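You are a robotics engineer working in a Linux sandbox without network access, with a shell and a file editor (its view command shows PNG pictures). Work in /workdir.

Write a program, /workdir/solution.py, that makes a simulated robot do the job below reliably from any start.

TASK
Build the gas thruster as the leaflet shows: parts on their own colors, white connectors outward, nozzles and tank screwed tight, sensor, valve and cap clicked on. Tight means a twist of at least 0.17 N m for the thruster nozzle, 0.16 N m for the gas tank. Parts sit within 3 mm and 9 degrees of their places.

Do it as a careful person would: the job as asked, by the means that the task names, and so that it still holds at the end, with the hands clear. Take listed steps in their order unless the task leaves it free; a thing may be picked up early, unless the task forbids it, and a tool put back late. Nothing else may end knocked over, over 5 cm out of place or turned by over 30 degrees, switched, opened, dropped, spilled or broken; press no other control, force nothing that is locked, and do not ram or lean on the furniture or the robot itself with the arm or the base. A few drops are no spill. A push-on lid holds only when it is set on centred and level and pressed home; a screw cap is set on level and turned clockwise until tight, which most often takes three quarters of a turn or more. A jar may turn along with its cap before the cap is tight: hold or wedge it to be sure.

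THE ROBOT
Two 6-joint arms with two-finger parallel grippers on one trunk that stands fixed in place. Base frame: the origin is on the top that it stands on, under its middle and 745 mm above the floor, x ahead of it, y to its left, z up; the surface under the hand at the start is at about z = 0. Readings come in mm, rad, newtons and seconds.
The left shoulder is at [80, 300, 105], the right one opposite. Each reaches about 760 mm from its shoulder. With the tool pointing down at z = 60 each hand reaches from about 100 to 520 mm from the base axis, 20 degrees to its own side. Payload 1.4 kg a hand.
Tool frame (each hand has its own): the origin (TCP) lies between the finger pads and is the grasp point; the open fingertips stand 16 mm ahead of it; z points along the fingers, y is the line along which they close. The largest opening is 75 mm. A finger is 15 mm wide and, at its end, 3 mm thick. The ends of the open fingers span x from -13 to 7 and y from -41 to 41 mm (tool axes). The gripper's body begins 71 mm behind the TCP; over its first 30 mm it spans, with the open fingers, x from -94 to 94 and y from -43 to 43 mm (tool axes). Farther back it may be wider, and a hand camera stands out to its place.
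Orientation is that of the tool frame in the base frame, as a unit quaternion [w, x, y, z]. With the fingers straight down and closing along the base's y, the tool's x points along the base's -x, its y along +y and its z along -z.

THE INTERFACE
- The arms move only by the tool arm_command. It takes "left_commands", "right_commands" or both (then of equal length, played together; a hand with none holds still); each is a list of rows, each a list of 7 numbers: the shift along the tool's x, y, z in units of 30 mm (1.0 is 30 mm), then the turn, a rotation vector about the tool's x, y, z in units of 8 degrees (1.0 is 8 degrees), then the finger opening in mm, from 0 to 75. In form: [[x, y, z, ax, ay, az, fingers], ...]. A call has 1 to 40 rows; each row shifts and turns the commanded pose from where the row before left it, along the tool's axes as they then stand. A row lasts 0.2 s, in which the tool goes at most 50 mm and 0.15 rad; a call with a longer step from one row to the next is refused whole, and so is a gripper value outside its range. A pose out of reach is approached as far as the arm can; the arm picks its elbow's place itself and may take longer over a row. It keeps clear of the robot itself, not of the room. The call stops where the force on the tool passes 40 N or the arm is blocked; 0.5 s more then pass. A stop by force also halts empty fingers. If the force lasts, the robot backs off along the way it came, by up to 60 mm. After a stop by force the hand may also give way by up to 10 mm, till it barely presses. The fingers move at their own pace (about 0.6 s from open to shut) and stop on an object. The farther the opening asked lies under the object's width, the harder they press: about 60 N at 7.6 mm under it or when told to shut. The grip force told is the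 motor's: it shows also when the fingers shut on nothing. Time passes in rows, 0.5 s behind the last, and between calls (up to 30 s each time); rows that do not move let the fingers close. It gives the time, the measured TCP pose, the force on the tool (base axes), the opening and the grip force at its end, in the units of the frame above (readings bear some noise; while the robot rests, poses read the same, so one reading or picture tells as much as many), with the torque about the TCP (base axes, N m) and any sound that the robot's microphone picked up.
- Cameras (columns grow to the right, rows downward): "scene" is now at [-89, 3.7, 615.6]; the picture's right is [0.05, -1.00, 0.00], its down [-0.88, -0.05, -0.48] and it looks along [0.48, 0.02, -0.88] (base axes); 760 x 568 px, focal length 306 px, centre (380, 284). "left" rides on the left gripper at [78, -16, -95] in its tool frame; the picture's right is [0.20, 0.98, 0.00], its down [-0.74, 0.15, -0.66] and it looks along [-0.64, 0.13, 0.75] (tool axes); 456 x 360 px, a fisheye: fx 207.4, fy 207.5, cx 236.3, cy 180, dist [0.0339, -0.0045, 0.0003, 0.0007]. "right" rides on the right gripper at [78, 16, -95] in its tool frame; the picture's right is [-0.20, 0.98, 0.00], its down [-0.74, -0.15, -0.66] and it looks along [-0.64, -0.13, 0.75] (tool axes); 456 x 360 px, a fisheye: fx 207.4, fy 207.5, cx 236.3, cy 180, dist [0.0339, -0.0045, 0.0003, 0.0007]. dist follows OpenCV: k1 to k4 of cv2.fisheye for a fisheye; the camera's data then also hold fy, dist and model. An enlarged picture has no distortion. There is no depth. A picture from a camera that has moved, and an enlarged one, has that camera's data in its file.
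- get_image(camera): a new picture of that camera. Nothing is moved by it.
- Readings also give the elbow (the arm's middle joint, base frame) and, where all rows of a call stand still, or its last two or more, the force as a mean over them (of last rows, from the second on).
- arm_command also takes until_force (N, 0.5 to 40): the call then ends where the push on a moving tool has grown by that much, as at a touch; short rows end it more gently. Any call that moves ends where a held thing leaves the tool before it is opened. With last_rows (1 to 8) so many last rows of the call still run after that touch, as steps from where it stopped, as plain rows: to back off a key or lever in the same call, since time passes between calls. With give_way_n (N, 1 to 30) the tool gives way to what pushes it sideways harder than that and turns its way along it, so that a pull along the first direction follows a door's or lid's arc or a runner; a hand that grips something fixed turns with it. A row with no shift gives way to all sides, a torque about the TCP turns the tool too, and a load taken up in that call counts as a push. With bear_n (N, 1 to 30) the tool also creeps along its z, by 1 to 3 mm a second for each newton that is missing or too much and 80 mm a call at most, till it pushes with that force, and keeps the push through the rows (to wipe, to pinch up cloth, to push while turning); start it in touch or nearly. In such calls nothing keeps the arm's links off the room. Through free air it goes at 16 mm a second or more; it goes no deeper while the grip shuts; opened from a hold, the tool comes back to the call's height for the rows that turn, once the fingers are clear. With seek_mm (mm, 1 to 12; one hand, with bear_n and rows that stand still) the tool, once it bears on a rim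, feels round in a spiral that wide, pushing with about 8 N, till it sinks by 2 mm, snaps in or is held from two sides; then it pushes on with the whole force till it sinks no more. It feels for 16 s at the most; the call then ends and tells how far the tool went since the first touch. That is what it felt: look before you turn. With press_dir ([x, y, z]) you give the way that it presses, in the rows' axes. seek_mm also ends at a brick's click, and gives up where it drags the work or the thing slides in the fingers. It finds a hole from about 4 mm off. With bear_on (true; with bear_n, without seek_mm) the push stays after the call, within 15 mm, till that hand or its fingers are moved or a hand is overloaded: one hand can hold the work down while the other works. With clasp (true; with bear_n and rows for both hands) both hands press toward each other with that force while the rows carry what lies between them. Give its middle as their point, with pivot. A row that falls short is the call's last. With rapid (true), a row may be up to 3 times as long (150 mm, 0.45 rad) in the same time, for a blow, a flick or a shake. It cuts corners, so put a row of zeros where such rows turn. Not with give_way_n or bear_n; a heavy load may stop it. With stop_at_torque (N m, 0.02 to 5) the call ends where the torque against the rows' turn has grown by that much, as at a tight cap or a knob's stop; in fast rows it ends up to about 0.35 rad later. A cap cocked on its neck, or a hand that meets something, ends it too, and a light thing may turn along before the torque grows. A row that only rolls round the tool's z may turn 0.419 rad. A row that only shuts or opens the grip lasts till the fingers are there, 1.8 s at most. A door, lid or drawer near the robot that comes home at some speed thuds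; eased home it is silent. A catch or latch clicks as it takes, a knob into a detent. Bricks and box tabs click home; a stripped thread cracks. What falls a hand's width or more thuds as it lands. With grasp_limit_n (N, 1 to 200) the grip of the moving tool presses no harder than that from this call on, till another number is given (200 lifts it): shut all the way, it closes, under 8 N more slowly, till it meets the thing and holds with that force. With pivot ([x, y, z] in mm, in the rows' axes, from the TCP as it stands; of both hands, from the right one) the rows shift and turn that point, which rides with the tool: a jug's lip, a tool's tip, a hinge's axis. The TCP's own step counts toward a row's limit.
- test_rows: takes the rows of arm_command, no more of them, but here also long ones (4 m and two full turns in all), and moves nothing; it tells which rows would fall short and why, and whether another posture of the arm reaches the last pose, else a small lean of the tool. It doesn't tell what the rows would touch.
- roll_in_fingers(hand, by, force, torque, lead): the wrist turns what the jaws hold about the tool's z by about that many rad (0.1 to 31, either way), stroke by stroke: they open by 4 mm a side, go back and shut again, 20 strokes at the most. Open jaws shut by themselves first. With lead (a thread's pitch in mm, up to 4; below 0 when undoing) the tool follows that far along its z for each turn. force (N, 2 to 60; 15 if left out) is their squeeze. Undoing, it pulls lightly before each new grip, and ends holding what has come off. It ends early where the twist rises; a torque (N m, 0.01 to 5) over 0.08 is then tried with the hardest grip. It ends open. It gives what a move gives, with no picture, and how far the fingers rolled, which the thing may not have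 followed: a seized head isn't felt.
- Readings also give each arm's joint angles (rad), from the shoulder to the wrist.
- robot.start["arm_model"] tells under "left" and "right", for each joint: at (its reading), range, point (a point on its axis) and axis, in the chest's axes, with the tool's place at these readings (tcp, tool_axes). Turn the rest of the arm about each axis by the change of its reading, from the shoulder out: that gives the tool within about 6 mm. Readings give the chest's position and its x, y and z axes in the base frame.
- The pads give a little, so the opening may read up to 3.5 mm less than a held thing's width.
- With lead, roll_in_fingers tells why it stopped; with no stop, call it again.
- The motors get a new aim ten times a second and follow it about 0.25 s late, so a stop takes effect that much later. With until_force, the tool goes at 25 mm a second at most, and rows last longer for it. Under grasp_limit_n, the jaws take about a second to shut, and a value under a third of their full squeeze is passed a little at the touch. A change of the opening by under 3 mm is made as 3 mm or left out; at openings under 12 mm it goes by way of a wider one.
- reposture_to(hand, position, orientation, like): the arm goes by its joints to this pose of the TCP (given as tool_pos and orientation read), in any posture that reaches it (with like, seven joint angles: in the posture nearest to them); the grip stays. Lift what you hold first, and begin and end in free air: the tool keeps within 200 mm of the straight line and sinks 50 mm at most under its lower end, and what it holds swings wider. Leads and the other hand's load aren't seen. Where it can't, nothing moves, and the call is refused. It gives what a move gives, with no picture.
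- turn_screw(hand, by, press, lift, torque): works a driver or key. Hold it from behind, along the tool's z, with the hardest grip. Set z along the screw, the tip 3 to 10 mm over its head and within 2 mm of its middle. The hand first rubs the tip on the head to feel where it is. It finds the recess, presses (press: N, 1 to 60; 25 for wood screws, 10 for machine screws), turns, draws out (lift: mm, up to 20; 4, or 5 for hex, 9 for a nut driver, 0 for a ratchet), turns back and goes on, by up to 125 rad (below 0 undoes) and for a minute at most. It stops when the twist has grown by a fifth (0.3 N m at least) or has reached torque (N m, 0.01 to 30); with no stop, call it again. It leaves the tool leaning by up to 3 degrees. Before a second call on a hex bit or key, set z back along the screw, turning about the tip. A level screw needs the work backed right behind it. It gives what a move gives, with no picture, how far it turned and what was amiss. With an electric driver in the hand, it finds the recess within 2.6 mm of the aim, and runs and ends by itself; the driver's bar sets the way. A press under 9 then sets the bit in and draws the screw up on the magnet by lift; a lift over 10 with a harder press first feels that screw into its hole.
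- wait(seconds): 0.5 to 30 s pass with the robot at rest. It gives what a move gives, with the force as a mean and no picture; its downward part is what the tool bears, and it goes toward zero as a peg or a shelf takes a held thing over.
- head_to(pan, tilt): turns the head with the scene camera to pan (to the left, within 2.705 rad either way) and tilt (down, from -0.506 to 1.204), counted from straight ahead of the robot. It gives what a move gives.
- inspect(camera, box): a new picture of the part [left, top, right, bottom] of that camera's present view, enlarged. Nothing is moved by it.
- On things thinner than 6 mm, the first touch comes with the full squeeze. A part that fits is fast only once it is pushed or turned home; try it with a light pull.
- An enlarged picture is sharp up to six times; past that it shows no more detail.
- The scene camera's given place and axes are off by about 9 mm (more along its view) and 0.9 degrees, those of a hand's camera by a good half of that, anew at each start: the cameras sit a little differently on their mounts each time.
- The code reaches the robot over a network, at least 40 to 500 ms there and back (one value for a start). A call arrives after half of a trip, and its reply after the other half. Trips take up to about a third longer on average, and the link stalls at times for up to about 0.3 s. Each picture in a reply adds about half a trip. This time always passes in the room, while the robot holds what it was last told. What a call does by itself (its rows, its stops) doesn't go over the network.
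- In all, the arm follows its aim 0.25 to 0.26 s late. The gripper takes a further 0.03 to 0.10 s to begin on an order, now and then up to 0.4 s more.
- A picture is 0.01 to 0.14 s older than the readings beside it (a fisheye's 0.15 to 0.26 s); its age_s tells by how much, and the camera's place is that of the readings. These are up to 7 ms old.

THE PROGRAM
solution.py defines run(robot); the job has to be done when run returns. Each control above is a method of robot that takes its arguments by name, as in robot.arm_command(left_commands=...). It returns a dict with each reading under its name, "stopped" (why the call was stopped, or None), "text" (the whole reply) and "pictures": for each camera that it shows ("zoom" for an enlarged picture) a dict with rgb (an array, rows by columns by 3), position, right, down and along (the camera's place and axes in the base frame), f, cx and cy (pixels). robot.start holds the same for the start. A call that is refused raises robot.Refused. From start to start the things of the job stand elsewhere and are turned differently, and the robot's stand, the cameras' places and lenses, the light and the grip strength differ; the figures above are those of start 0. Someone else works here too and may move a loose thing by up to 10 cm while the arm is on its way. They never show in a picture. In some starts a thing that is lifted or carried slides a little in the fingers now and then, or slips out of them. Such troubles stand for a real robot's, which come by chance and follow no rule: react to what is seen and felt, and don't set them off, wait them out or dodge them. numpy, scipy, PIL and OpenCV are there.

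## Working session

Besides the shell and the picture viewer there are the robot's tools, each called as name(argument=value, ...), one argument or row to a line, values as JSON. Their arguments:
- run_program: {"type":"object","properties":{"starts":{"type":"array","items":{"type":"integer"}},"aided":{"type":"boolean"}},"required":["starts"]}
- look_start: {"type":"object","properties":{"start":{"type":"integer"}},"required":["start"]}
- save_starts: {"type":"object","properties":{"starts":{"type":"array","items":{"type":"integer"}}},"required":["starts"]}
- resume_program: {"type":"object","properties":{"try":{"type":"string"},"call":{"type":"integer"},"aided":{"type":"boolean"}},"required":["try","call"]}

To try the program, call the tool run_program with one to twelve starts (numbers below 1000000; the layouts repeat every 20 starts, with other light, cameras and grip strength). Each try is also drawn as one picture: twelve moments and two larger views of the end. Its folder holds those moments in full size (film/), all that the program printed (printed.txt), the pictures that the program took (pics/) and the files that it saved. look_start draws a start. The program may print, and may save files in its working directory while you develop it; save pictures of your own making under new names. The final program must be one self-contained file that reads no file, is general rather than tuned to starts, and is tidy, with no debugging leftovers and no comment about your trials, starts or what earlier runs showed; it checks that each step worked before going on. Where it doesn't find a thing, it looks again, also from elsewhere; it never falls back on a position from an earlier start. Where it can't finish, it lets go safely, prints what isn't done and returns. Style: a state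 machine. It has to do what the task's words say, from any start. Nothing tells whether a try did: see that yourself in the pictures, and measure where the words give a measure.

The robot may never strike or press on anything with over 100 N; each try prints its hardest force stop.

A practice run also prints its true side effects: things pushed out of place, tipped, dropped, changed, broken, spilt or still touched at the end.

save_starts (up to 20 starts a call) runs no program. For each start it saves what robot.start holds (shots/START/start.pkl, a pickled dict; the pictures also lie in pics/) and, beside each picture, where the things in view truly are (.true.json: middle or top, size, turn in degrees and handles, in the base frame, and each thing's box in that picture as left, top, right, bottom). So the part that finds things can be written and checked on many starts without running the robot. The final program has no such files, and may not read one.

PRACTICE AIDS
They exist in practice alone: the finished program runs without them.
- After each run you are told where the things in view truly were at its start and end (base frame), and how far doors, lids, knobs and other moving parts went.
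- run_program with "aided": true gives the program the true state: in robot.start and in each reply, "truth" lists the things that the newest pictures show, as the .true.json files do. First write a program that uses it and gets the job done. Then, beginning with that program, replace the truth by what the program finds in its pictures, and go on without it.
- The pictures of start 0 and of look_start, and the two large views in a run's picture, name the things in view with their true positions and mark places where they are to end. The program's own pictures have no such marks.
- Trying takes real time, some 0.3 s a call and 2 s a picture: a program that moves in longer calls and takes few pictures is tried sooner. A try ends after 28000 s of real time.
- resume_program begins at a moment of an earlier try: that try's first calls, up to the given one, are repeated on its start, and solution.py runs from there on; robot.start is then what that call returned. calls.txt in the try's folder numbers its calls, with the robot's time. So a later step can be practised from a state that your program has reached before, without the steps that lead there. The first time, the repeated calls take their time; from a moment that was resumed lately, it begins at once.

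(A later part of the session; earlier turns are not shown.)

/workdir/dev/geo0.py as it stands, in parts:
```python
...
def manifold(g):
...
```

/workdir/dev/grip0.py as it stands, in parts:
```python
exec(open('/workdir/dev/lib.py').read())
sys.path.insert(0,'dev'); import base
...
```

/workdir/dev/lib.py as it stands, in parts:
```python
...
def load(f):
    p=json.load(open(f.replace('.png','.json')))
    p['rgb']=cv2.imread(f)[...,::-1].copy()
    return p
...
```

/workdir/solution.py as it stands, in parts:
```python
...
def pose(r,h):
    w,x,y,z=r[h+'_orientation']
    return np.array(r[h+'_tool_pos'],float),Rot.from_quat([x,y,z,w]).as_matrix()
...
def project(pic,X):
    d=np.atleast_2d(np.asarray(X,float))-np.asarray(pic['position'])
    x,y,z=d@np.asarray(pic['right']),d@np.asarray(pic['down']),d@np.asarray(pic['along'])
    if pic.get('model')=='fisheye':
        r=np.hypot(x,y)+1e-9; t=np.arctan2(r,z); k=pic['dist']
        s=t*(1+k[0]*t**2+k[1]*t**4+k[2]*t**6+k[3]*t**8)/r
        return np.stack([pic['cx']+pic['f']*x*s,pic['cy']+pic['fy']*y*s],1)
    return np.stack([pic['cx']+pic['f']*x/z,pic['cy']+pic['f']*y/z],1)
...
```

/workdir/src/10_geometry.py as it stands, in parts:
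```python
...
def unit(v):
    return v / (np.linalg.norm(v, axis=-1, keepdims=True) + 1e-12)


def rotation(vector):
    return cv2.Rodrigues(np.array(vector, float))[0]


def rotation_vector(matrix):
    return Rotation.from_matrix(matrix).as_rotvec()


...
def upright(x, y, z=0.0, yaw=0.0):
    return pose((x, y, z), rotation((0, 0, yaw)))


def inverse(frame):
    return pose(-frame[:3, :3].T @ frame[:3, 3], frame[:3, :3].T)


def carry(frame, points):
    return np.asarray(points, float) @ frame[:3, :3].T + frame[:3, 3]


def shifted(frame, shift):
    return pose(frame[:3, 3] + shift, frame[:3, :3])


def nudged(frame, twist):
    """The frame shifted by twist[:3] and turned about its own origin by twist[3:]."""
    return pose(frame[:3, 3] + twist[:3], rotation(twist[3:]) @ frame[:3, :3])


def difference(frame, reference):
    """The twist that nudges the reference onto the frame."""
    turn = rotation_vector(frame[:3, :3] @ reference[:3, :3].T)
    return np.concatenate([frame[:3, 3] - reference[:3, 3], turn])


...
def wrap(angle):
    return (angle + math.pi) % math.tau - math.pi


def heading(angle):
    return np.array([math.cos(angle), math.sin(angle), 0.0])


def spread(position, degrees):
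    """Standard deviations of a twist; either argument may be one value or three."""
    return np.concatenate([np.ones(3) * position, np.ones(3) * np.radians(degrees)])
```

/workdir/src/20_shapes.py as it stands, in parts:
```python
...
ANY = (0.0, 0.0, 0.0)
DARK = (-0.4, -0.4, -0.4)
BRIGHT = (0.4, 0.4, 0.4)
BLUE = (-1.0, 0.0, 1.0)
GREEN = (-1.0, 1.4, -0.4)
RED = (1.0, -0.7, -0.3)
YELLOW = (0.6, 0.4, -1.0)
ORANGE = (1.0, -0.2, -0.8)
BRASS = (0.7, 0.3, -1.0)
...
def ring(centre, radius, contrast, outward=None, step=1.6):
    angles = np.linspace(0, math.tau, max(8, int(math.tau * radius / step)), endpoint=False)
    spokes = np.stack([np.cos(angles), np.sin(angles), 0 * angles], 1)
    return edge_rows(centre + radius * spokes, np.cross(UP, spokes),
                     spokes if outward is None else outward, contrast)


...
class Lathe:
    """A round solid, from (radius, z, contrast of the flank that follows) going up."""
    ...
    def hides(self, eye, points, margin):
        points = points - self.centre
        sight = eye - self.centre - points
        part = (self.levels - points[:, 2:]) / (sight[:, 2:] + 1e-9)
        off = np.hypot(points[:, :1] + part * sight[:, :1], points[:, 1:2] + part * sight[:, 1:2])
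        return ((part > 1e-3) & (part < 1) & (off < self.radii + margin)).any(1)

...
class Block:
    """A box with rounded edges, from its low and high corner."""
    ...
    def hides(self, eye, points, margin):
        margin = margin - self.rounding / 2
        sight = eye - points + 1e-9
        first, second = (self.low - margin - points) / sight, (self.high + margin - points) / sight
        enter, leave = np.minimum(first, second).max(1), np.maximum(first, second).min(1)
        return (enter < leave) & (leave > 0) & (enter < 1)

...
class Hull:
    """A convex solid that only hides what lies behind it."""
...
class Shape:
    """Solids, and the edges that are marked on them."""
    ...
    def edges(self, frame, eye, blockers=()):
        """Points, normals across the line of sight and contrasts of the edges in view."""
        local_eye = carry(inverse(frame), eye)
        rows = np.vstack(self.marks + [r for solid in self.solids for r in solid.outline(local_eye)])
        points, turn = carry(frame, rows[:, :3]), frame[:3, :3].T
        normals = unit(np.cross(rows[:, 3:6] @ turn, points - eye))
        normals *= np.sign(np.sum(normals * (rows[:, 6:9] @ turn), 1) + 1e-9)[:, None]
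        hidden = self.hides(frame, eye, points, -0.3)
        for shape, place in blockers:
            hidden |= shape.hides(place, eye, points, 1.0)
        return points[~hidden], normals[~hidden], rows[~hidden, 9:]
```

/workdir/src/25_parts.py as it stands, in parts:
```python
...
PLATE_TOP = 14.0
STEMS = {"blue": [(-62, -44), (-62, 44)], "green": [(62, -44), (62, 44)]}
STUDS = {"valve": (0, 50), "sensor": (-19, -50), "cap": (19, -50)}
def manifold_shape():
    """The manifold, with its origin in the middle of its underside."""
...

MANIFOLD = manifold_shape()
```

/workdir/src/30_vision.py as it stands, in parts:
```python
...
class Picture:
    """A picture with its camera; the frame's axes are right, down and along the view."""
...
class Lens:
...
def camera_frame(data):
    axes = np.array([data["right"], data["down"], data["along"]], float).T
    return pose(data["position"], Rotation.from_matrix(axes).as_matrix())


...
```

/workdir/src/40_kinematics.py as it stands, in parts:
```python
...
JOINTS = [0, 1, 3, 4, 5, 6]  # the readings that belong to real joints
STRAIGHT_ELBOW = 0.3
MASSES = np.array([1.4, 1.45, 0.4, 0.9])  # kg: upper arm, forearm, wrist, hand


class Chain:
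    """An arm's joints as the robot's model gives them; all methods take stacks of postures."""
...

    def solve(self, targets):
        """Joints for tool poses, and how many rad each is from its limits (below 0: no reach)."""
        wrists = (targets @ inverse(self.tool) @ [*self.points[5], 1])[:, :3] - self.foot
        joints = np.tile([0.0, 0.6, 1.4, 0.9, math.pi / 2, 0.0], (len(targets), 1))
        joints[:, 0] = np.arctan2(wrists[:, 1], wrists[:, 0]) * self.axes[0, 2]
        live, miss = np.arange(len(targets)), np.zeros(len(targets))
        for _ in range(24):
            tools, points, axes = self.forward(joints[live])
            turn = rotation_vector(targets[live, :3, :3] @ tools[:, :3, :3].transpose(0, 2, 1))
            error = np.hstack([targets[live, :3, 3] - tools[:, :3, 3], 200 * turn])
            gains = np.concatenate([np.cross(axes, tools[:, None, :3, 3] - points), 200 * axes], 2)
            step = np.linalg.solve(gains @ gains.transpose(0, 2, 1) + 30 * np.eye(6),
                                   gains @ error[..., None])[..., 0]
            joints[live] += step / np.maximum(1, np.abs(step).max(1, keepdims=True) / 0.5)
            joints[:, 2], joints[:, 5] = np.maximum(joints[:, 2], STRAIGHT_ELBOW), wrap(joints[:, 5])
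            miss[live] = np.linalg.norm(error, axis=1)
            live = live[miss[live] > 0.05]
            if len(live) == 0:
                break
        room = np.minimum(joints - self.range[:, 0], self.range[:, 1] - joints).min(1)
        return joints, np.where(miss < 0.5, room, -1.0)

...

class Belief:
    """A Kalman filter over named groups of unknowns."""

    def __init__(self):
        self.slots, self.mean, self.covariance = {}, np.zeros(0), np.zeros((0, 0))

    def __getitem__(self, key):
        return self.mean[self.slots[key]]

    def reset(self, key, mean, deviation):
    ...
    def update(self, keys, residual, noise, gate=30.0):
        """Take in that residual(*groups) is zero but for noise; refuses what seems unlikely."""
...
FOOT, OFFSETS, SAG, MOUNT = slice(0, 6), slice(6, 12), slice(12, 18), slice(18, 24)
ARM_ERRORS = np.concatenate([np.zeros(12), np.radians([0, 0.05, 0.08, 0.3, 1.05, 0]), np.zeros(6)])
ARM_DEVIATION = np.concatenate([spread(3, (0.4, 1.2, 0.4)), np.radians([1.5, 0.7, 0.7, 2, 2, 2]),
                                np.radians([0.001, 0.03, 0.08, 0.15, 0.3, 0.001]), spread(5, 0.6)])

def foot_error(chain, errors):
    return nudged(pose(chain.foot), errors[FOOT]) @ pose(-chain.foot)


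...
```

View /workdir/pics/a.png

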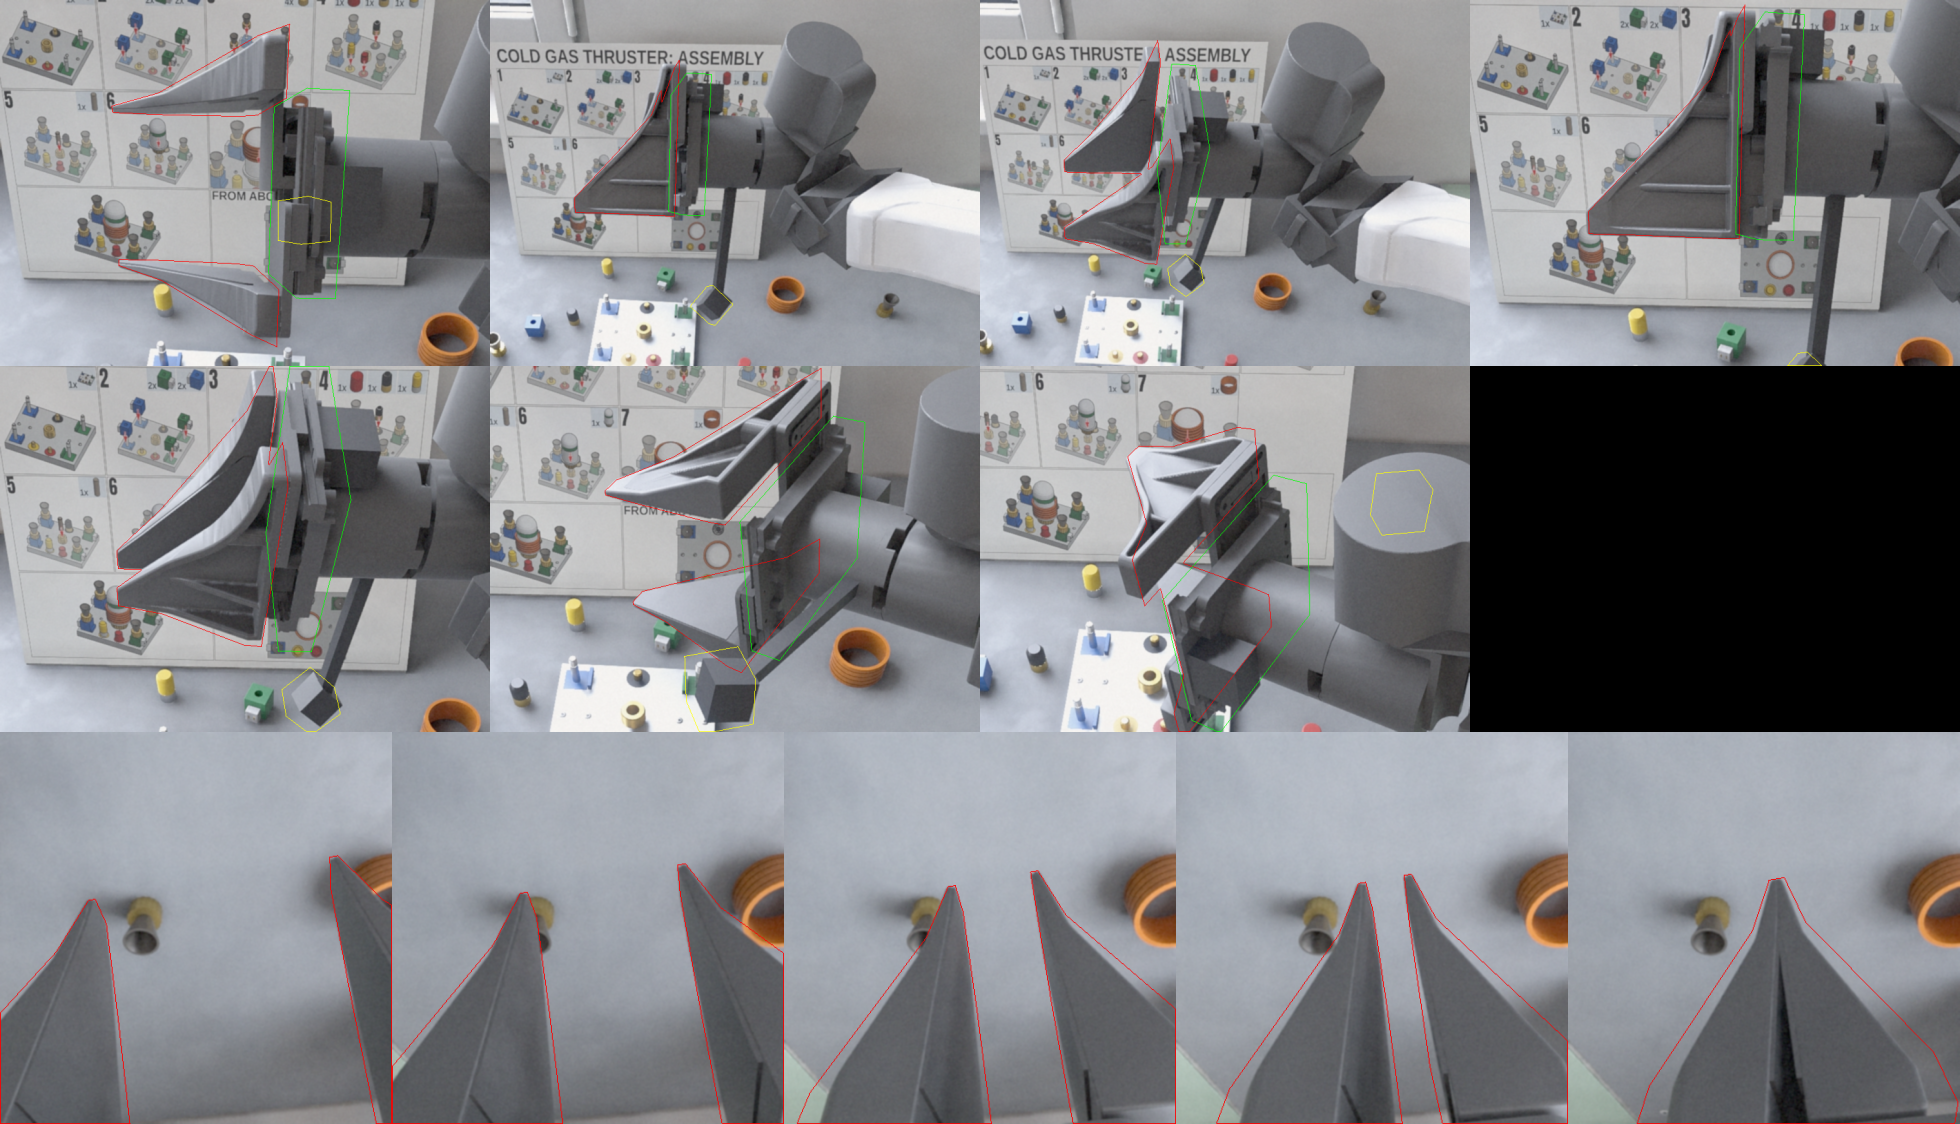

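```bash
cd /workdir; python3 - <<'EOF'
s=open('src/20_shapes.py').read()
s=s.replace('''        hidden = self.hides(frame, eye, points, -0.3)
        for shape, place in blockers:
            hidden |= shape.hides(place, eye, points, 1.0)
        return points[~hidden], normals[~hidden], rows[~hidden, 9:]
''','''        hidden = self.hides(frame, eye, points, -0.3)
        for shape, place in blockers:
            hidden |= shape.hides(place, eye, points, 1.0)
        return points[~hidden], normals[~hidden], rows[~hidden, 9:]


class Group:
    """Shapes that are seen as one, each with its place in the group."""

    def __init__(self, members):
        self.members = members

    def edges(self, frame, eye, blockers=()):
        placed = [(shape, frame @ place) for shape, place in self.members]
        edges = [shape.edges(place, eye, [*blockers, *placed[:index], *placed[index + 1:]])
                 for index, (shape, place) in enumerate(placed)]
        return [np.vstack(column) for column in zip(*edges)]


@dataclass
class Bulk:
    """Room that a thing takes up: a box whose upright edges are grown by a radius."""
    frame: np.ndarray
    half: np.ndarray
    radius: float = 0.0

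    def at(self, frame):
        return Bulk(frame @ self.frame, self.half, self.radius)

    def distance(self, points):
        x, y, z = np.moveaxis(np.abs((points - self.frame[:3, 3]) @ self.frame[:3, :3]) - self.half, -1, 0)
        return corner_distance(corner_distance(x, y) - self.radius, z)


def corner_distance(first, second):
    outside = np.sqrt(np.maximum(first, 0) ** 2 + np.maximum(second, 0) ** 2)
    return outside + np.minimum(np.maximum(first, second), 0)


def box(low, high):
    low, high = np.array(low, float), np.array(high, float)
    return Bulk(pose((low + high) / 2), (high - low) / 2)


def column(radius, low, high, centre=(0, 0)):
    return Bulk(pose((*centre, (low + high) / 2)), np.array([0, 0, (high - low) / 2]), radius)
''')
open('src/20_shapes.py','w').write(s)
s=open('src/25_parts.py').read()
s=s[:s.index('MANIFOLD = manifold_shape()')]+'''def coil_shape(colour):
    """A coil, with its connector toward +x."""
    return Shape([Block((-12, -12, 0), (12, 12, 24), colour, ANY), Block((11, -7, 3), (21, 7, 16), BRIGHT)],
                 [ring((0, 0, 24), 4.7, DARK)])


def plug_shape(foot, body, shoulder, top, joint=None):
    """A part that clicks on: a foot, a coloured body and a chamfer up to the top (radius, z)."""
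    marks = [ring((0, 0, 0), 8.95, foot), ring((0, 0, top[1]), top[0], ANY)]
    marks += [ring((0, 0, 11), 8.95, joint, -UP)] if joint else []
    return Shape([Lathe([(8.95, 0, foot), (8.95, 11, body), (8.95, shoulder, body), (*top, None)])], marks)


def nozzle_shape():
    return Shape([Lathe([(11.8, 0, BRASS), (11.8, 12, None), (6, 12.01, ANY), (12, 34, None)])],
                 [ring((0, 0, 0), 11.8, BRASS), ring((0, 0, 12), 11.8, ANY),
                  ring((0, 0, 34), 12, ANY), ring((0, 0, 34), 10.3, DARK)])


def filter_shape():
    return Shape([Lathe([(5, 0, None), (6, 1, ANY), (6, 35, None), (5, 36, None)])],
                 [ring((0, 0, 1), 6, ANY), ring((0, 0, 35), 6, ANY)])


def tank_shape():
    dome = [(24 * math.cos(a), 74 + 24 * math.sin(a), ANY) for a in np.radians(range(0, 90, 11))]
    return Shape([Lathe([(16, 0, None), (16, 16, None), (28, 16.01, None), (28, 20, None),
                         (24, 20.01, ANY), *dome])],
                 [ring((0, 0, 20), 28, ANY), ring((0, 0, 59.5), 24.1, GREEN, -UP),
                  ring((0, 0, 68.5), 24.1, GREEN, UP)])


def collar_shape():
    return Shape([Lathe([(27.9, 0, ORANGE), (27.9, 28, None)])],
                 [ring((0, 0, 0), 27.9, ORANGE), ring((0, 0, 28), 27.9, ANY), ring((0, 0, 28), 24.4, ANY)])


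@dataclass(eq=False)
class Kind:
    name: str
    shape: Shape
    width: float  # between the fingers
    height: float
    levels: tuple = ()  # heights at which it may be gripped; the first suits fitting it
    bulks: list = None
    round: bool = True

    def __post_init__(self):
        self.bulks = self.bulks or [column(self.width / 2, 0, self.height)]


def coil_kind(name, colour):
    return Kind(name, coil_shape(colour), 24, 24, (14, 20),
                [box((-12, -12, 0), (12, 12, 24)), box((12, -7, 3), (21, 7, 16))], round=False)


MANIFOLD = Kind("manifold", manifold_shape(), 24, 47, round=False, bulks=[
    box((-80, -65, 0), (80, 65, PLATE_TOP)), column(12, 0, 28),
    *[column(4.5, 0, 47, place) for places in STEMS.values() for place in places],
    *[column(4.5, 0, 24, place) for place in STUDS.values()]])
BLUE_COIL, GREEN_COIL = coil_kind("blue coil", BLUE), coil_kind("green coil", GREEN)
NOZZLE = Kind("nozzle", nozzle_shape(), 24, 34, (13, 30))
CAP = Kind("cap", plug_shape(RED, RED, 18, (8, 19)), 18, 19, (14,))
VALVE = Kind("valve", plug_shape(BRASS, DARK, 24, (6, 28), (-0.8, -0.5, 0.3)), 18, 28, (16, 22))
SENSOR = Kind("sensor", plug_shape(ANY, YELLOW, 30, (7, 33), YELLOW), 18, 33, (18, 27))
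FILTER = Kind("filter", filter_shape(), 12, 36, (30,))
TANK = Kind("tank", tank_shape(), 48, 98, (58,), [column(24, 0, 98), column(28, 0, 20)])
COLLAR = Kind("collar", collar_shape(), 56, 28, (20, 25))


# ---------------------------------------------------------------- the hand

PAD = 6.0  # how far ahead of the TCP the pads take a part
FINGER = [(16, -4, 2.5), (-8, -27, 7), (-52, -70, 25), (-62, -95, 26)]  # z, back edge's x, thickness
FINGER_FRONT = 7.0
FINGER_SHAPES = {side: Shape([Hull([(x, side * y, z) for z, back, thickness in pair
                                    for x in (back, FINGER_FRONT) for y in (0, thickness)])
                              for pair in zip(FINGER, FINGER[1:])]) for side in (-1, 1)}
BODY_SHAPE = Shape([Block((-95, -48, -130), (7, 48, -62))])


def hand_balls(opening, camera):
    """Balls (x, y, z, radius) that fill the hand, in the tool's frame."""
    levels, backs, thicknesses = np.array(FINGER[::-1]).T
    balls, z = [], 14.0
    while z > -64:
        radius, back = max(2, np.interp(z, levels, thicknesses) / 2), np.interp(z, levels, backs)
        count = 2 + int((FINGER_FRONT - back - 2 * radius) / max(6, 1.4 * radius))
        balls += [(x, side * (opening / 2 + radius), z, radius) for side in (-1, 1)
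                  for x in np.linspace(FINGER_FRONT - radius, back + radius, count)]
        z -= max(4, 0.9 * radius)
    balls += [(x, y, -80, 18) for x in (-78, -55, -32, -9) for y in (-30, 0, 30)]
    balls += [(-44, 0, -115, 36), (-44, 0, -150, 36)]
    centre = carry(camera, (0, 0, -13))
    balls += [(*(part * centre + (1 - part) * np.array([-20, 0, -120])), 12) for part in (0.25, 0.5, 0.75)]
    return np.array(balls + [(*centre, 21)])


def part_balls(kind):
    """Small balls over a part's flank and ends, in its own frame."""
    radius = (kind.bulks[-1].radius or 14) - 2
    return np.array([(*(radius * heading(angle) + z * UP), 2) for angle in np.arange(8) * math.tau / 8
                     for z in (2, kind.height / 2, kind.height - 2)])


'''
open('src/25_parts.py','w').write(s)

s=open('src/40_kinematics.py').read()
a=s.index('    def solve(self, targets):'); b=s.index('class Belief:')
s=s[:a]+'''    def solve(self, targets, seed=None):
        """Joints for tool poses, and by how much each misses its pose."""
        wrists = (targets @ inverse(self.tool) @ [*self.points[5], 1])[:, :3] - self.foot
        joints = np.tile([0.0, 0.6, 1.4, 0.9, math.pi / 2, 0.0] if seed is None else seed, (len(targets), 1))
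        joints[:, 0] = np.arctan2(wrists[:, 1], wrists[:, 0]) * self.axes[0, 2]
        live, miss = np.arange(len(targets)), np.zeros(len(targets))
        for _ in range(20):
            tools, points, axes = self.forward(joints[live])
            turn = rotation_vector(targets[live, :3, :3] @ tools[:, :3, :3].transpose(0, 2, 1))
            error = np.hstack([targets[live, :3, 3] - tools[:, :3, 3], 200 * turn])
            gains = np.concatenate([np.cross(axes, tools[:, None, :3, 3] - points), 200 * axes], 2)
            step = np.linalg.solve(gains @ gains.transpose(0, 2, 1) + 30 * np.eye(6),
                                   gains @ error[..., None])[..., 0]
            joints[live] += step / np.maximum(1, np.abs(step).max(1, keepdims=True) / 0.5)
            joints[:, 2], joints[:, 5] = np.maximum(joints[:, 2], STRAIGHT_ELBOW), wrap(joints[:, 5])
            miss[live] = np.linalg.norm(error, axis=1)
            live = live[miss[live] > 0.05]
            if len(live) == 0:
                break
        return joints, miss

    def room(self, joints):
        """How many rad the joint is from its limit that is nearest to one."""
        return np.minimum(joints - self.range[:, 0], self.range[:, 1] - joints).min(-1)

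    def loads(self, joints):
        """The torque of the arm's own weight about each joint, in N m."""
        tool, points, axes = self.forward(joints)
        centres = MASS_PLACES @ np.concatenate([points, tool[..., None, :3, 3]], -2)
        moments = np.cross(centres[..., None, :, :] - points[..., None, :], -9.81e-3 * MASSES[:, None] * UP)
        return np.einsum("jm,...jmk,...jk->...j", np.arange(6)[:, None] <= [1, 2, 3, 5], moments, axes)


'''+s[b:]
s=s.replace('''# kg: upper arm, forearm, wrist, hand
''','''# kg: upper arm, forearm, wrist, hand
MASS_PLACES = np.array([[0, 0.5, 0.5, 0, 0, 0, 0], [0, 0, 0.35, 0.65, 0, 0, 0],
                        [0, 0, 0, 0, 1, 0, 0], [0, 0, 0, 0, 0, 0.7, 0.3]])  # from the joints and the TCP
''')
s=s[:s.index('def foot_error')]
open('src/40_kinematics.py','w').write(s)
EOF
cat > src/50_robot.py <<'EOF'
# ---------------------------------------------------------------- the robot

DEAD_BAND = np.array([3.0, 5.0, 5.0, 4.0, 3.5, 3.5]) / 1000  # rad by which a joint trails its aim
PIXEL_LIMITS = {"scene": (760, 568), "left": (456, 360), "right": (456, 360)}


class Trouble(Exception):
    """A step did not go as it should."""


class Rig:
    """The robot's calls, its newest readings and what is believed of its errors."""

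    def __init__(self, robot):
        self.robot, self.readings, self.belief = robot, robot.start, Belief()
        self.head = Head(self)
        self.arms = [Arm(self, "left"), Arm(self, "right")]

    def call(self, name, **arguments):
        try:
            reply = getattr(self.robot, name)(**arguments)
        except self.robot.Refused as refusal:
            raise Trouble(f"{name} was refused: {refusal}") from refusal
        if "left_tool_pos" in reply:
            self.readings = reply
        return reply


class Camera:
    """A camera whose true place follows from the told one and from its errors in the belief."""

    def __init__(self, rig, name):
        self.rig, self.name = rig, name
        self.lens = Lens(rig.robot.start["pictures"][name])

    @property
    def errors(self):
        return self.rig.belief[self]

    def develop(self, data):
        picture = Picture(data)
        picture.camera, picture.locate = self, self.locator(picture.frame)
        picture.frame = picture.locate(self.errors)
        return picture

    def zoom(self, pixel, half):
        """An enlarged picture round a pixel; half is half its height in pixels of the plain view."""
        limits = np.array(PIXEL_LIMITS[self.name])
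        half = np.minimum(max(half, limits[self.name == "scene"] / 12) * self.aspect, limits / 2)
        pixel = np.clip(pixel, half, limits - half)
        corners = [int(round(value)) for value in (*(pixel - half), *(pixel + half))]
        return self.develop(self.rig.call("inspect", camera=self.name, box=corners)["pictures"]["zoom"])

    def look(self, point, radius):
        """An enlarged picture of a ball in the room."""
        local = carry(inverse(self.view), point)
        rim = local + radius * np.array([heading(angle) for angle in np.arange(8) * math.tau / 8])
        pixels = self.lens.project(rim)
        return self.zoom(self.lens.project(local), np.max(np.ptp(pixels, axis=0) / self.aspect) / 2)


class Head(Camera):
    aspect = np.array([4 / 3, 1])

    def __init__(self, rig):
        super().__init__(rig, "scene")
        self.told = camera_frame(rig.robot.start["pictures"]["scene"])
        rig.belief.reset(self, np.zeros(6), spread((6, 6, 10), 0.8))

    @property
    def view(self):
        return self.locator(self.told)(self.errors)

    def locator(self, told):
        self.told = told
        return lambda errors: told @ nudged(np.eye(4), errors)


class Arm(Camera):
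    """One arm with its hand and camera. Joints are as they are read; poses are the true ones."""
    aspect = np.ones(2)

    def __init__(self, rig, name):
        super().__init__(rig, name)
        self.chain = Chain(rig.robot.start, name)
        self.mount = inverse(self.told_tool) @ camera_frame(rig.robot.start["pictures"][name])
        rig.belief.reset(self, ARM_ERRORS, ARM_DEVIATION)
        self.aim, self.aim_known = self.joints, False
        self.opening, self.load, self.grip = 75.0, None, None  # grip: the load's pose in the tool

    def reading(self, name):
        return self.rig.readings[f"{self.name}_{name}"]

    @property
    def told_tool(self):
        w, x, y, z = self.reading("orientation")
        return pose(self.reading("tool_pos"), Rotation.from_quat([x, y, z, w]).as_matrix())

    @property
    def joints(self):
        return self.refined(self.told_tool)

    def refined(self, told_tool):
        """The joint readings, made finer with a told pose of the tool."""
        rough = np.array(self.reading("joint angles"))[JOINTS]
        joints, miss = self.chain.solve(told_tool[None], rough)
        return joints[0] if miss[0] < 0.5 and np.abs(joints[0] - rough).max() < 0.05 else rough

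    @property
    def tool(self):
        return self.forward(self.joints)[0]

    @property
    def view(self):
        return self.tool @ self.true_mount(self.errors)

    def true_mount(self, errors):
        return self.mount @ nudged(np.eye(4), errors[MOUNT])

    def foot_error(self, errors):
        return nudged(pose(self.chain.foot), errors[FOOT]) @ pose(-self.chain.foot)

    def locator(self, told):
        joints = self.refined(told @ inverse(self.mount))
        return lambda errors: self.forward(joints, errors)[0] @ self.true_mount(errors)

    def forward(self, joints, errors=None):
        """The tool's true pose and the joints' true points."""
        errors = self.errors if errors is None else errors
        tools, points, _ = self.chain.forward(joints + errors[OFFSETS] + errors[SAG] * self.chain.loads(joints))
        foot = self.foot_error(errors)
        return foot @ tools, carry(foot, points)

    def solve(self, targets):
        """Joints that put the tool truly at these poses, and their room (below 0: out of reach)."""
        errors = self.errors
        joints, miss = self.chain.solve(inverse(self.foot_error(errors)) @ np.asarray(targets))
        joints = joints - errors[OFFSETS]
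        joints = joints - errors[SAG] * self.chain.loads(joints)
        return joints, np.where(miss < 0.5, self.chain.room(joints), -1.0)

    def blockers(self):
        """The parts of the hand that may hide things from a camera."""
        tool, gap = self.tool, self.reading("finger_gap")
        return [(BODY_SHAPE, tool)] + [(shape, tool @ pose((0, side * gap / 2, 0)))
                                       for side, shape in FINGER_SHAPES.items()]

    def take_aim(self):
        """Make the commanded pose known again, by commanding the pose that the tool has."""
        joints = self.joints
        try:
            self.rig.call("reposture_to", hand=self.name, position=list(self.reading("tool_pos")),
                          orientation=list(self.reading("orientation")),
                          like=list(self.reading("joint angles")))
            self.aim, self.aim_known = joints, True
        except Trouble:
            self.aim_known = False

    def command(self, rows, **options):
        reply = self.rig.call("arm_command", **{f"{self.name}_commands": rows}, **options)
        if reply["stopped"] or "bear_n" in options:
            self.aim, self.aim_known = self.joints, False
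        return reply

    def follow(self, postures, rest=0, **options):
        """Aim at the postures, one a row, and then rest for some rows; gives the last reply."""
        postures = np.vstack([self.aim, *postures])
        postures = np.vstack([postures, np.repeat(postures[-1:], rest, 0)])
        tools = self.chain.forward(postures)[0]
        steps = [inverse(before) @ after for before, after in zip(tools, tools[1:])]
        rows = [[*(step[:3, 3] / 30).round(6).tolist(),
                 *(np.degrees(rotation_vector(step[:3, :3])) / 8).round(6).tolist(), float(self.opening)]
                for step in steps]
        for first in range(0, len(rows), 40):
            self.aim = postures[min(first + 40, len(rows))]
            reply = self.command(rows[first:first + 40], **options)
            if reply["stopped"]:
                break
        return reply

    def move(self, postures, rest=0):
        """Follow the postures through free air."""
        stopped = self.follow(postures, rest)["stopped"]
        if stopped:
            raise Trouble(f"the {self.name} arm {stopped}")

    def line(self, target, step, turn=0.08):
        """Postures that lead the tool straight to the target, at most step mm and turn rad apart."""
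        tool = self.tool
        twist = difference(target, tool)
        count = math.ceil(max(np.linalg.norm(twist[:3]) / step, np.linalg.norm(twist[3:]) / turn, 1e-3))
        postures, room = self.solve([nudged(tool, twist * (index + 1) / count) for index in range(count)])
        if room.min() < 0:
            raise Trouble(f"the {self.name} arm cannot reach that far")
        return postures

    def leading(self, posture, before, lead):
        """How far the aim has to lead each joint for it to get from before to the posture."""
        way = np.sign(posture - before) * (np.abs(posture - before) > 0.0007)
        return np.where(way == 0, lead, way * np.maximum(way * lead, DEAD_BAND))

    def slide(self, target, step=8.0, rest=0):
        """Go straight to a pose nearby, leading the joints by their friction."""
        joints, postures = self.joints, self.line(target, step)
        self.move(postures + self.leading(postures[-1], joints, self.aim - joints), rest)

    def settle(self, target, tolerance=0.5, tries=4):
        """Correct until the TCP rests within the tolerance of the target; gives what is left."""
        for _ in range(tries):
            if self.distance(target) < tolerance:
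                break
            self.slide(target, 2.0, rest=1)
        return self.distance(target)

    def distance(self, target):
        twist = difference(target, self.tool)
        return max(np.linalg.norm(twist[:3]), 40 * np.linalg.norm(twist[3:]))

    def set_fingers(self, opening, **options):
        self.opening = opening
        return self.follow([], rest=2, **options)

    def row_direction(self, direction):
        """A true direction in the axes of the rows."""
        tool = self.tool
        here, there = self.chain.forward(self.solve([tool, shifted(tool, 5 * direction)])[0])[0]
        return unit((inverse(here) @ there)[:3, 3]).round(4).tolist()

    def press(self, direction, force, rows=5, **options):
        """Creep along a true direction until the tool bears on something with that force."""
        return self.follow([], rest=rows, bear_n=force, press_dir=self.row_direction(direction), **options)


EOF
cat > src/60_world.py <<'EOF'
# ---------------------------------------------------------------- the world

LEAFLET_LEAN = math.radians(27)
LEAFLET_BULKS = [box((0, -212, -60), (175, 212, 300)).at(pose(matrix=rotation((0, LEAFLET_LEAN, 0)))),
                 box((200, -900, 0), (600, 900, 900))]  # the leaflet, and the wall behind it


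class Thing:
    """The manifold or a part. A loose one has its x, y and yaw in the belief."""

    def __init__(self, world, kind, frame, deviation=10.0):
        self.world, self.kind = world, kind
        self.put(frame, deviation)

    def put(self, frame, deviation):
        self.seat = None  # its pose on the manifold, once it sits there
        level = frame[:3, 0] if abs(frame[2, 0]) < 0.7 else np.cross(frame[:3, 1], UP)
        place = [frame[0, 3], frame[1, 3], math.atan2(level[1], level[0])]
        self.rest = inverse(self.placed(place, np.eye(4))) @ frame
        self.world.rig.belief.reset(self, place, self.deviation(deviation))

    def deviation(self, distance):
        turns = not self.kind.round or abs(self.rest[2, 2]) < 0.7
        return [distance, distance, distance / 40 if turns else 1e-6]

    def loosen(self, distance):
        self.world.rig.belief.loosen(self, self.deviation(distance))

    def placed(self, place, rest):
        return upright(place[0], place[1], 0, place[2]) @ rest

    @property
    def holder(self):
        return next((arm for arm in self.world.rig.arms if arm.load is self), None)

    @property
    def frame(self):
        if self.holder:
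            return self.holder.tool @ self.holder.grip
        if self.seat is not None:
            return self.world.manifold.frame @ self.seat
        return self.placed(self.world.rig.belief[self], self.rest)

    @property
    def centre(self):
        return carry(self.frame, (0, 0, min(self.kind.height, 30 + self.kind.height / 4) / 2))


class World:
    """What is known of the things on the table."""

    def __init__(self, rig):
        self.rig, self.manifold, self.parts = rig, None, []
        self.fixtures = [column(48, 0, 40, (-90, 0)), column(30, 0, 700, (-90, 0))]
        self.clutter = []

    @property
    def things(self):
        return [self.manifold, *self.parts] if self.manifold else list(self.parts)

    def assembly(self):
        """The manifold with all that sits on it."""
        return Group([(MANIFOLD.shape, np.eye(4))]
                     + [(part.kind.shape, part.seat) for part in self.parts if part.seat is not None])

    def blockers(self, picture, thing):
        """What may hide some of a thing in a picture."""
        sight = thing.centre - picture.eye
        reach = 160 if thing is self.manifold else 70
        found = []
        for other in self.things:
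            if other is thing or (thing is self.manifold and other.seat is not None):
                continue
            off = other.centre - picture.eye
            off = off - sight * np.clip(off @ sight / (sight @ sight), 0, 1)
            if np.linalg.norm(off) < reach + (100 if other is self.manifold else 0):
                found.append((other.kind.shape, other.frame))
        arms = [picture.camera] if picture.camera in self.rig.arms else self.rig.arms
        return found + [blocker for arm in arms for blocker in arm.blockers()]

    def obstacles(self, arm, ignoring=()):
        bulks = self.fixtures + self.clutter
        for thing in self.things:
            if thing not in ignoring and not thing.holder:
                frame = thing.frame
                bulks += [bulk.at(frame) for bulk in thing.kind.bulks]
        for other in self.rig.arms:
            if other is not arm:
                balls = arm_balls(other, other.joints[None], other.opening)[0]
                bulks += [column(r + 20, z - r - 20, z + r + 20, (x, y)) for x, y, z, r in balls if r > 17]
                bulks.append(column(65, 0, 150, other.chain.foot[:2]))
        return bulks

    def observe(self, picture, thing, found):
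        """Take a sighting into the belief; gives the thing's pose as that picture has it."""
        seen = inverse(picture.frame) @ found.frame
        lever = np.eye(6)
        lever[:3, 3:] = -np.cross(np.eye(3), found.frame[:3, 3] - picture.eye)
        noise = np.linalg.inv(found.information + np.diag(spread(1e-4, 1)))
        noise += lever @ np.diag(spread(0.5, 0.12) ** 2) @ lever.T
        if thing is not self.manifold:
            sight = np.concatenate([found.frame[:3, 3] - picture.eye, np.zeros(3)])
            noise += np.outer(sight, sight) * 0.012 ** 2 + np.diag(spread(0.2, 2.5) ** 2)

        def residual(errors, place):
            return difference(picture.locate(errors) @ seen, thing.placed(place, thing.rest))

        if not self.rig.belief.update([picture.camera, thing], residual, noise):
            thing.loosen(40)
            if not self.rig.belief.update([picture.camera, thing], residual, noise, gate=45):
                return None
        picture.frame = picture.locate(picture.camera.errors)
        return picture.frame @ seen


def arm_balls(arm, joints, opening, load=None):
    """For each posture, balls (x, y, z, radius) that fill the arm, its hand and a load's balls."""
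    tools, points = arm.forward(joints)
    local = hand_balls(opening, arm.mount)
    local = local if load is None else np.vstack([load, local])
    centres = local[:, :3] @ tools[:, :3, :3].transpose(0, 2, 1) + tools[:, None, :3, 3]
    links = [(1, part, 40) for part in (0.3, 0.5, 0.75)] + [(2, part, 46) for part in (0, 0.25, 0.5, 0.75)]
    links += [(3, 0, 42), (3, 1, 42)]
    along = [points[:, joint] * (1 - part) + points[:, joint + 1] * part for joint, part, _ in links]
    centres = np.concatenate([np.stack(along, 1), centres], 1)
    radii = np.concatenate([[radius for *_, radius in links], local[:, 3]])
    return np.concatenate([centres, np.broadcast_to(radii[:, None], (*centres.shape[:2], 1))], 2)


def gaps(arm, joints, opening, obstacles, load=None, horizon=30.0):
    """For each posture, the gaps to the table, to the arm itself and to each obstacle."""
    balls = arm_balls(arm, joints, opening, load)
    centres, radii = balls[..., :3], balls[0, :, 3]
    result = np.full((len(joints), 2 + len(obstacles)), horizon)
    result[:, 0] = (centres[..., 2] - radii).min(1)
    shoulder = np.broadcast_to(arm.chain.foot + [[0, 0, 35], [0, 0, 105]], (len(joints), 2, 3))
    own = np.concatenate([shoulder, centres[:, :7]], 1)
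    large = np.flatnonzero(radii > 5)[9:]
    apart = np.linalg.norm(centres[:, large, None] - own[:, None], axis=-1) - radii[large, None]
    result[:, 1] = (apart - OWN_RADII).min((1, 2))
    middles = (centres.min(0) + centres.max(0)) / 2
    reaches = np.linalg.norm(centres - middles, axis=-1).max(0) + radii + horizon
    for index, bulk in enumerate(obstacles):
        near = bulk.distance(middles) < reaches
        if near.any():
            result[:, 2 + index] = (bulk.distance(centres[:, near]) - radii[near]).min(1)
    return np.minimum(result, horizon)


OWN_RADII = np.array([55, 62, 45, 42, 42, 46, 40, 35, 25])


EOF
cat > dev/e7.py <<'EOF'
def run(robot):
    import pickle
    rig=Rig(robot); arm=rig.arms[1]; rng=np.random.default_rng(0); out=[]
    arm.take_aim(); print(arm.aim_known)
    arm.move(arm.line(pose((330,-300,130),np.diag([-1.,1,-1])),25)); t0=arm.chain.forward(arm.aim)[0]
    while len(out)<260:
        r=rng.uniform(90,330); az=rng.uniform(-.3,.3); z=rng.uniform(20,230)
        R=rotation((0,0,az))@np.diag([-1.,1,-1])@rotation((0,0,rng.uniform(-1.9,1.9)*rng.choice([.3,1])))@rotation((0,-np.radians(rng.choice([-30,-15,0,0,0,15,30,45])),0))
        T=pose(arm.chain.foot+r*heading(az)+z*UP,R); q,miss=arm.chain.solve(T[None])
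        if miss[0]>.5 or arm.chain.room(q[0])<.03: continue
        g=gaps(arm,q,30,[],horizon=99)[0]
        if not -35<g[1]<45 or g[0]<0: continue
        s=inverse(t0)@T
        rep=rig.call('test_rows',right_commands=[[*(s[:3,3]/30).tolist(),*(np.degrees(rotation_vector(s[:3,:3]))/8).tolist(),30]])
        out.append((T,q[0],g[1],rep['text']))
    pickle.dump(out,open('self.pkl','wb'))
EOF
cat src/*.py dev/e7.py > solution.py; python3 -c "import solution"
```

```text
(no output)
```

run_program(
  starts=[0],
  aided=true,
)

```text
start 0: the program ran to its end; ended at 25 s after 262 calls; force stops 0; side effects: none; picture: runs/009_start0/film.png
truly, at the start (base frame, mm): thruster manifold middle [353.0, 74.0, 24.0], turned -91.0 degrees; blue valve coil middle [364.0, 248.0, 12.0], turned 1.0 degrees; blue valve coil middle [210.0, 10.0, 12.0], turned 163.0 degrees; green valve coil middle [465.0, 48.0, 12.0], turned 161.0 degrees; green valve coil middle [270.0, -259.0, 12.0], turned 58.0 degrees; bronze filter middle [425.0, 430.0, 18.0], turned -13.0 degrees; heater collar middle [441.0, -151.0, 14.0], turned -121.0 degrees; thruster nozzle middle [317.0, 300.0, 17.0], turned -169.0 degrees; thruster nozzle middle [245.0, 369.0, 17.0], turned 15.0 degrees; thruster nozzle middle [160.0, -58.0, 17.0], turned -139.0 degrees; thruster nozzle middle [424.0, -313.0, 17.0], turned -108.0 degrees; gas tank middle [155.0, -185.0, 49.0], turned 10.0 degrees; pressure sensor middle [482.0, 146.0, 17.0], turned 150.0 degrees; relief valve middle [380.0, 190.0, 14.0], turned -137.0 degrees; fill port cap middle [304.0, -82.0, 10.0], turned -146.0 degrees; leaflet middle [620.0, 101.0, 133.0], turned -89.0 degrees
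truly, at the end (base frame, mm): thruster manifold middle [353.0, 74.0, 24.0], turned -91.0 degrees; blue valve coil middle [364.0, 248.0, 12.0], turned 1.0 degrees; blue valve coil middle [210.0, 10.0, 12.0], turned 163.0 degrees; green valve coil middle [465.0, 48.0, 12.0], turned 161.0 degrees; green valve coil middle [270.0, -259.0, 12.0], turned 58.0 degrees; bronze filter middle [425.0, 430.0, 18.0], turned -13.0 degrees; heater collar middle [441.0, -151.0, 14.0], turned -121.0 degrees; thruster nozzle middle [317.0, 300.0, 17.0], turned -169.0 degrees; thruster nozzle middle [245.0, 369.0, 17.0], turned 15.0 degrees; thruster nozzle middle [160.0, -58.0, 17.0], turned -139.0 degrees; thruster nozzle middle [424.0, -313.0, 17.0], turned -108.0 degrees; gas tank middle [155.0, -185.0, 49.0], turned 10.0 degrees; pressure sensor middle [482.0, 146.0, 17.0], turned 150.0 degrees; relief valve middle [380.0, 190.0, 14.0], turned -137.0 degrees; fill port cap middle [304.0, -82.0, 10.0], turned -146.0 degrees; leaflet middle [620.0, 101.0, 133.0], turned -89.0 degrees
True
```

```bash
cd /workdir; ls src runs/009_start0; cat > dev/self0.py <<'EOF'
exec(open('/workdir/dev/lib.py').read())
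O=pickle.load(open('runs/009_start0/self.pkl','rb'))
ok=np.array(['every row is in reach' in t for *_,t in O]); g=np.array([o[2] for o in O])
for lo in range(-35,45,5):
    k=(g>=lo)&(g<lo+5); print(lo,k.sum(),ok[k].sum())
for T,q,gg,t in [o for o,k in zip(O,ok) if not k and o[2]>0][:8]: print(round(gg),q,t[:260].replace('\n',' '))
EOF
python3 dev/self0.py
```

```text
runs/009_start0:
calls.txt
film
film.png
pics
printed.txt
self.pkl
solution.py

src:
00_header.py
10_geometry.py
20_shapes.py
25_parts.py
30_vision.py
40_kinematics.py
50_robot.py
60_world.py
-35 7 0
-30 3 0
-25 10 1
-20 6 0
-15 9 4
-10 7 4
-5 9 6
0 16 15
5 24 20
10 15 14
15 14 12
20 20 19
25 13 13
30 18 18
35 28 28
40 61 61
13 [-0.25 -0.66  2.45  1.34  1.05 -1.56] right hand would fall short: row 1 (row 1: the arm would meet the robot's body; short by 10.0 mm and 0.087 rad; no clear posture reaches the last pose from here; it does with the tool turned by [-0.14, 0.209, 0.087] rad about the base axes)
7 [ 0.39 -0.69  2.43  1.39  1.57 -1.47] right hand would fall short: row 1 (row 1: the arm would meet the robot's body; short by 11.0 mm and 0.122 rad; no clear posture reaches the last pose from here)
8 [ 0.56 -0.08  2.49  1.18  1.86 -0.53] right hand would fall short: row 1 (row 1: the arm would meet the robot's body; short by 8.0 mm and 0.052 rad; no clear posture reaches the last pose from here; it does with the tool turned by [-0.244, 0.105, 0.0] rad about the base axes)
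20 [ 0.47 -0.52  2.43  1.23  1.57 -0.93] right hand would fall short: row 1 (row 1: the arm would meet the robot's body; short by 4.0 mm and 0.035 rad; no clear posture reaches the last pose from here; it does with the tool turned by [-0.262, 0.035, 0.0] rad about the base axes)
7 [-0.72 -0.45  2.61  1.1   1.34  1.08] right hand would fall short: row 1 (row 1: the arm would meet the robot's body; short by 12.0 mm and 0.122 rad; no clear posture reaches the last pose from here; it does with the tool turned by [0.052, 0.244, 0.07] rad about the base axes)
5 [ 0.22 -0.53  2.6   1.07  1.57 -1.  ] right hand would fall short: row 1 (row 1: the arm would meet the robot's body; short by 19.0 mm and 0.122 rad; no clear posture reaches the last pose from here; it does with the tool turned by [-0.489, 0.175, 0.0] rad about the base axes)
17 [ 0.59 -0.62  2.45  1.31  1.57 -1.54] right hand would fall short: row 1 (row 1: the arm would meet the robot's body; short by 4.0 mm and 0.052 rad; no clear posture reaches the last pose from here; it does with the tool turned by [-0.262, 0.052, 0.0] rad about the base axes)
16 [-0.24 -0.72  2.28  1.45  1.8   1.03] right hand would fall short: row 1 (row 1: the arm would meet the robot's body; short by 3.0 mm and 0.017 rad; no clear posture reaches the last pose from here)
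```

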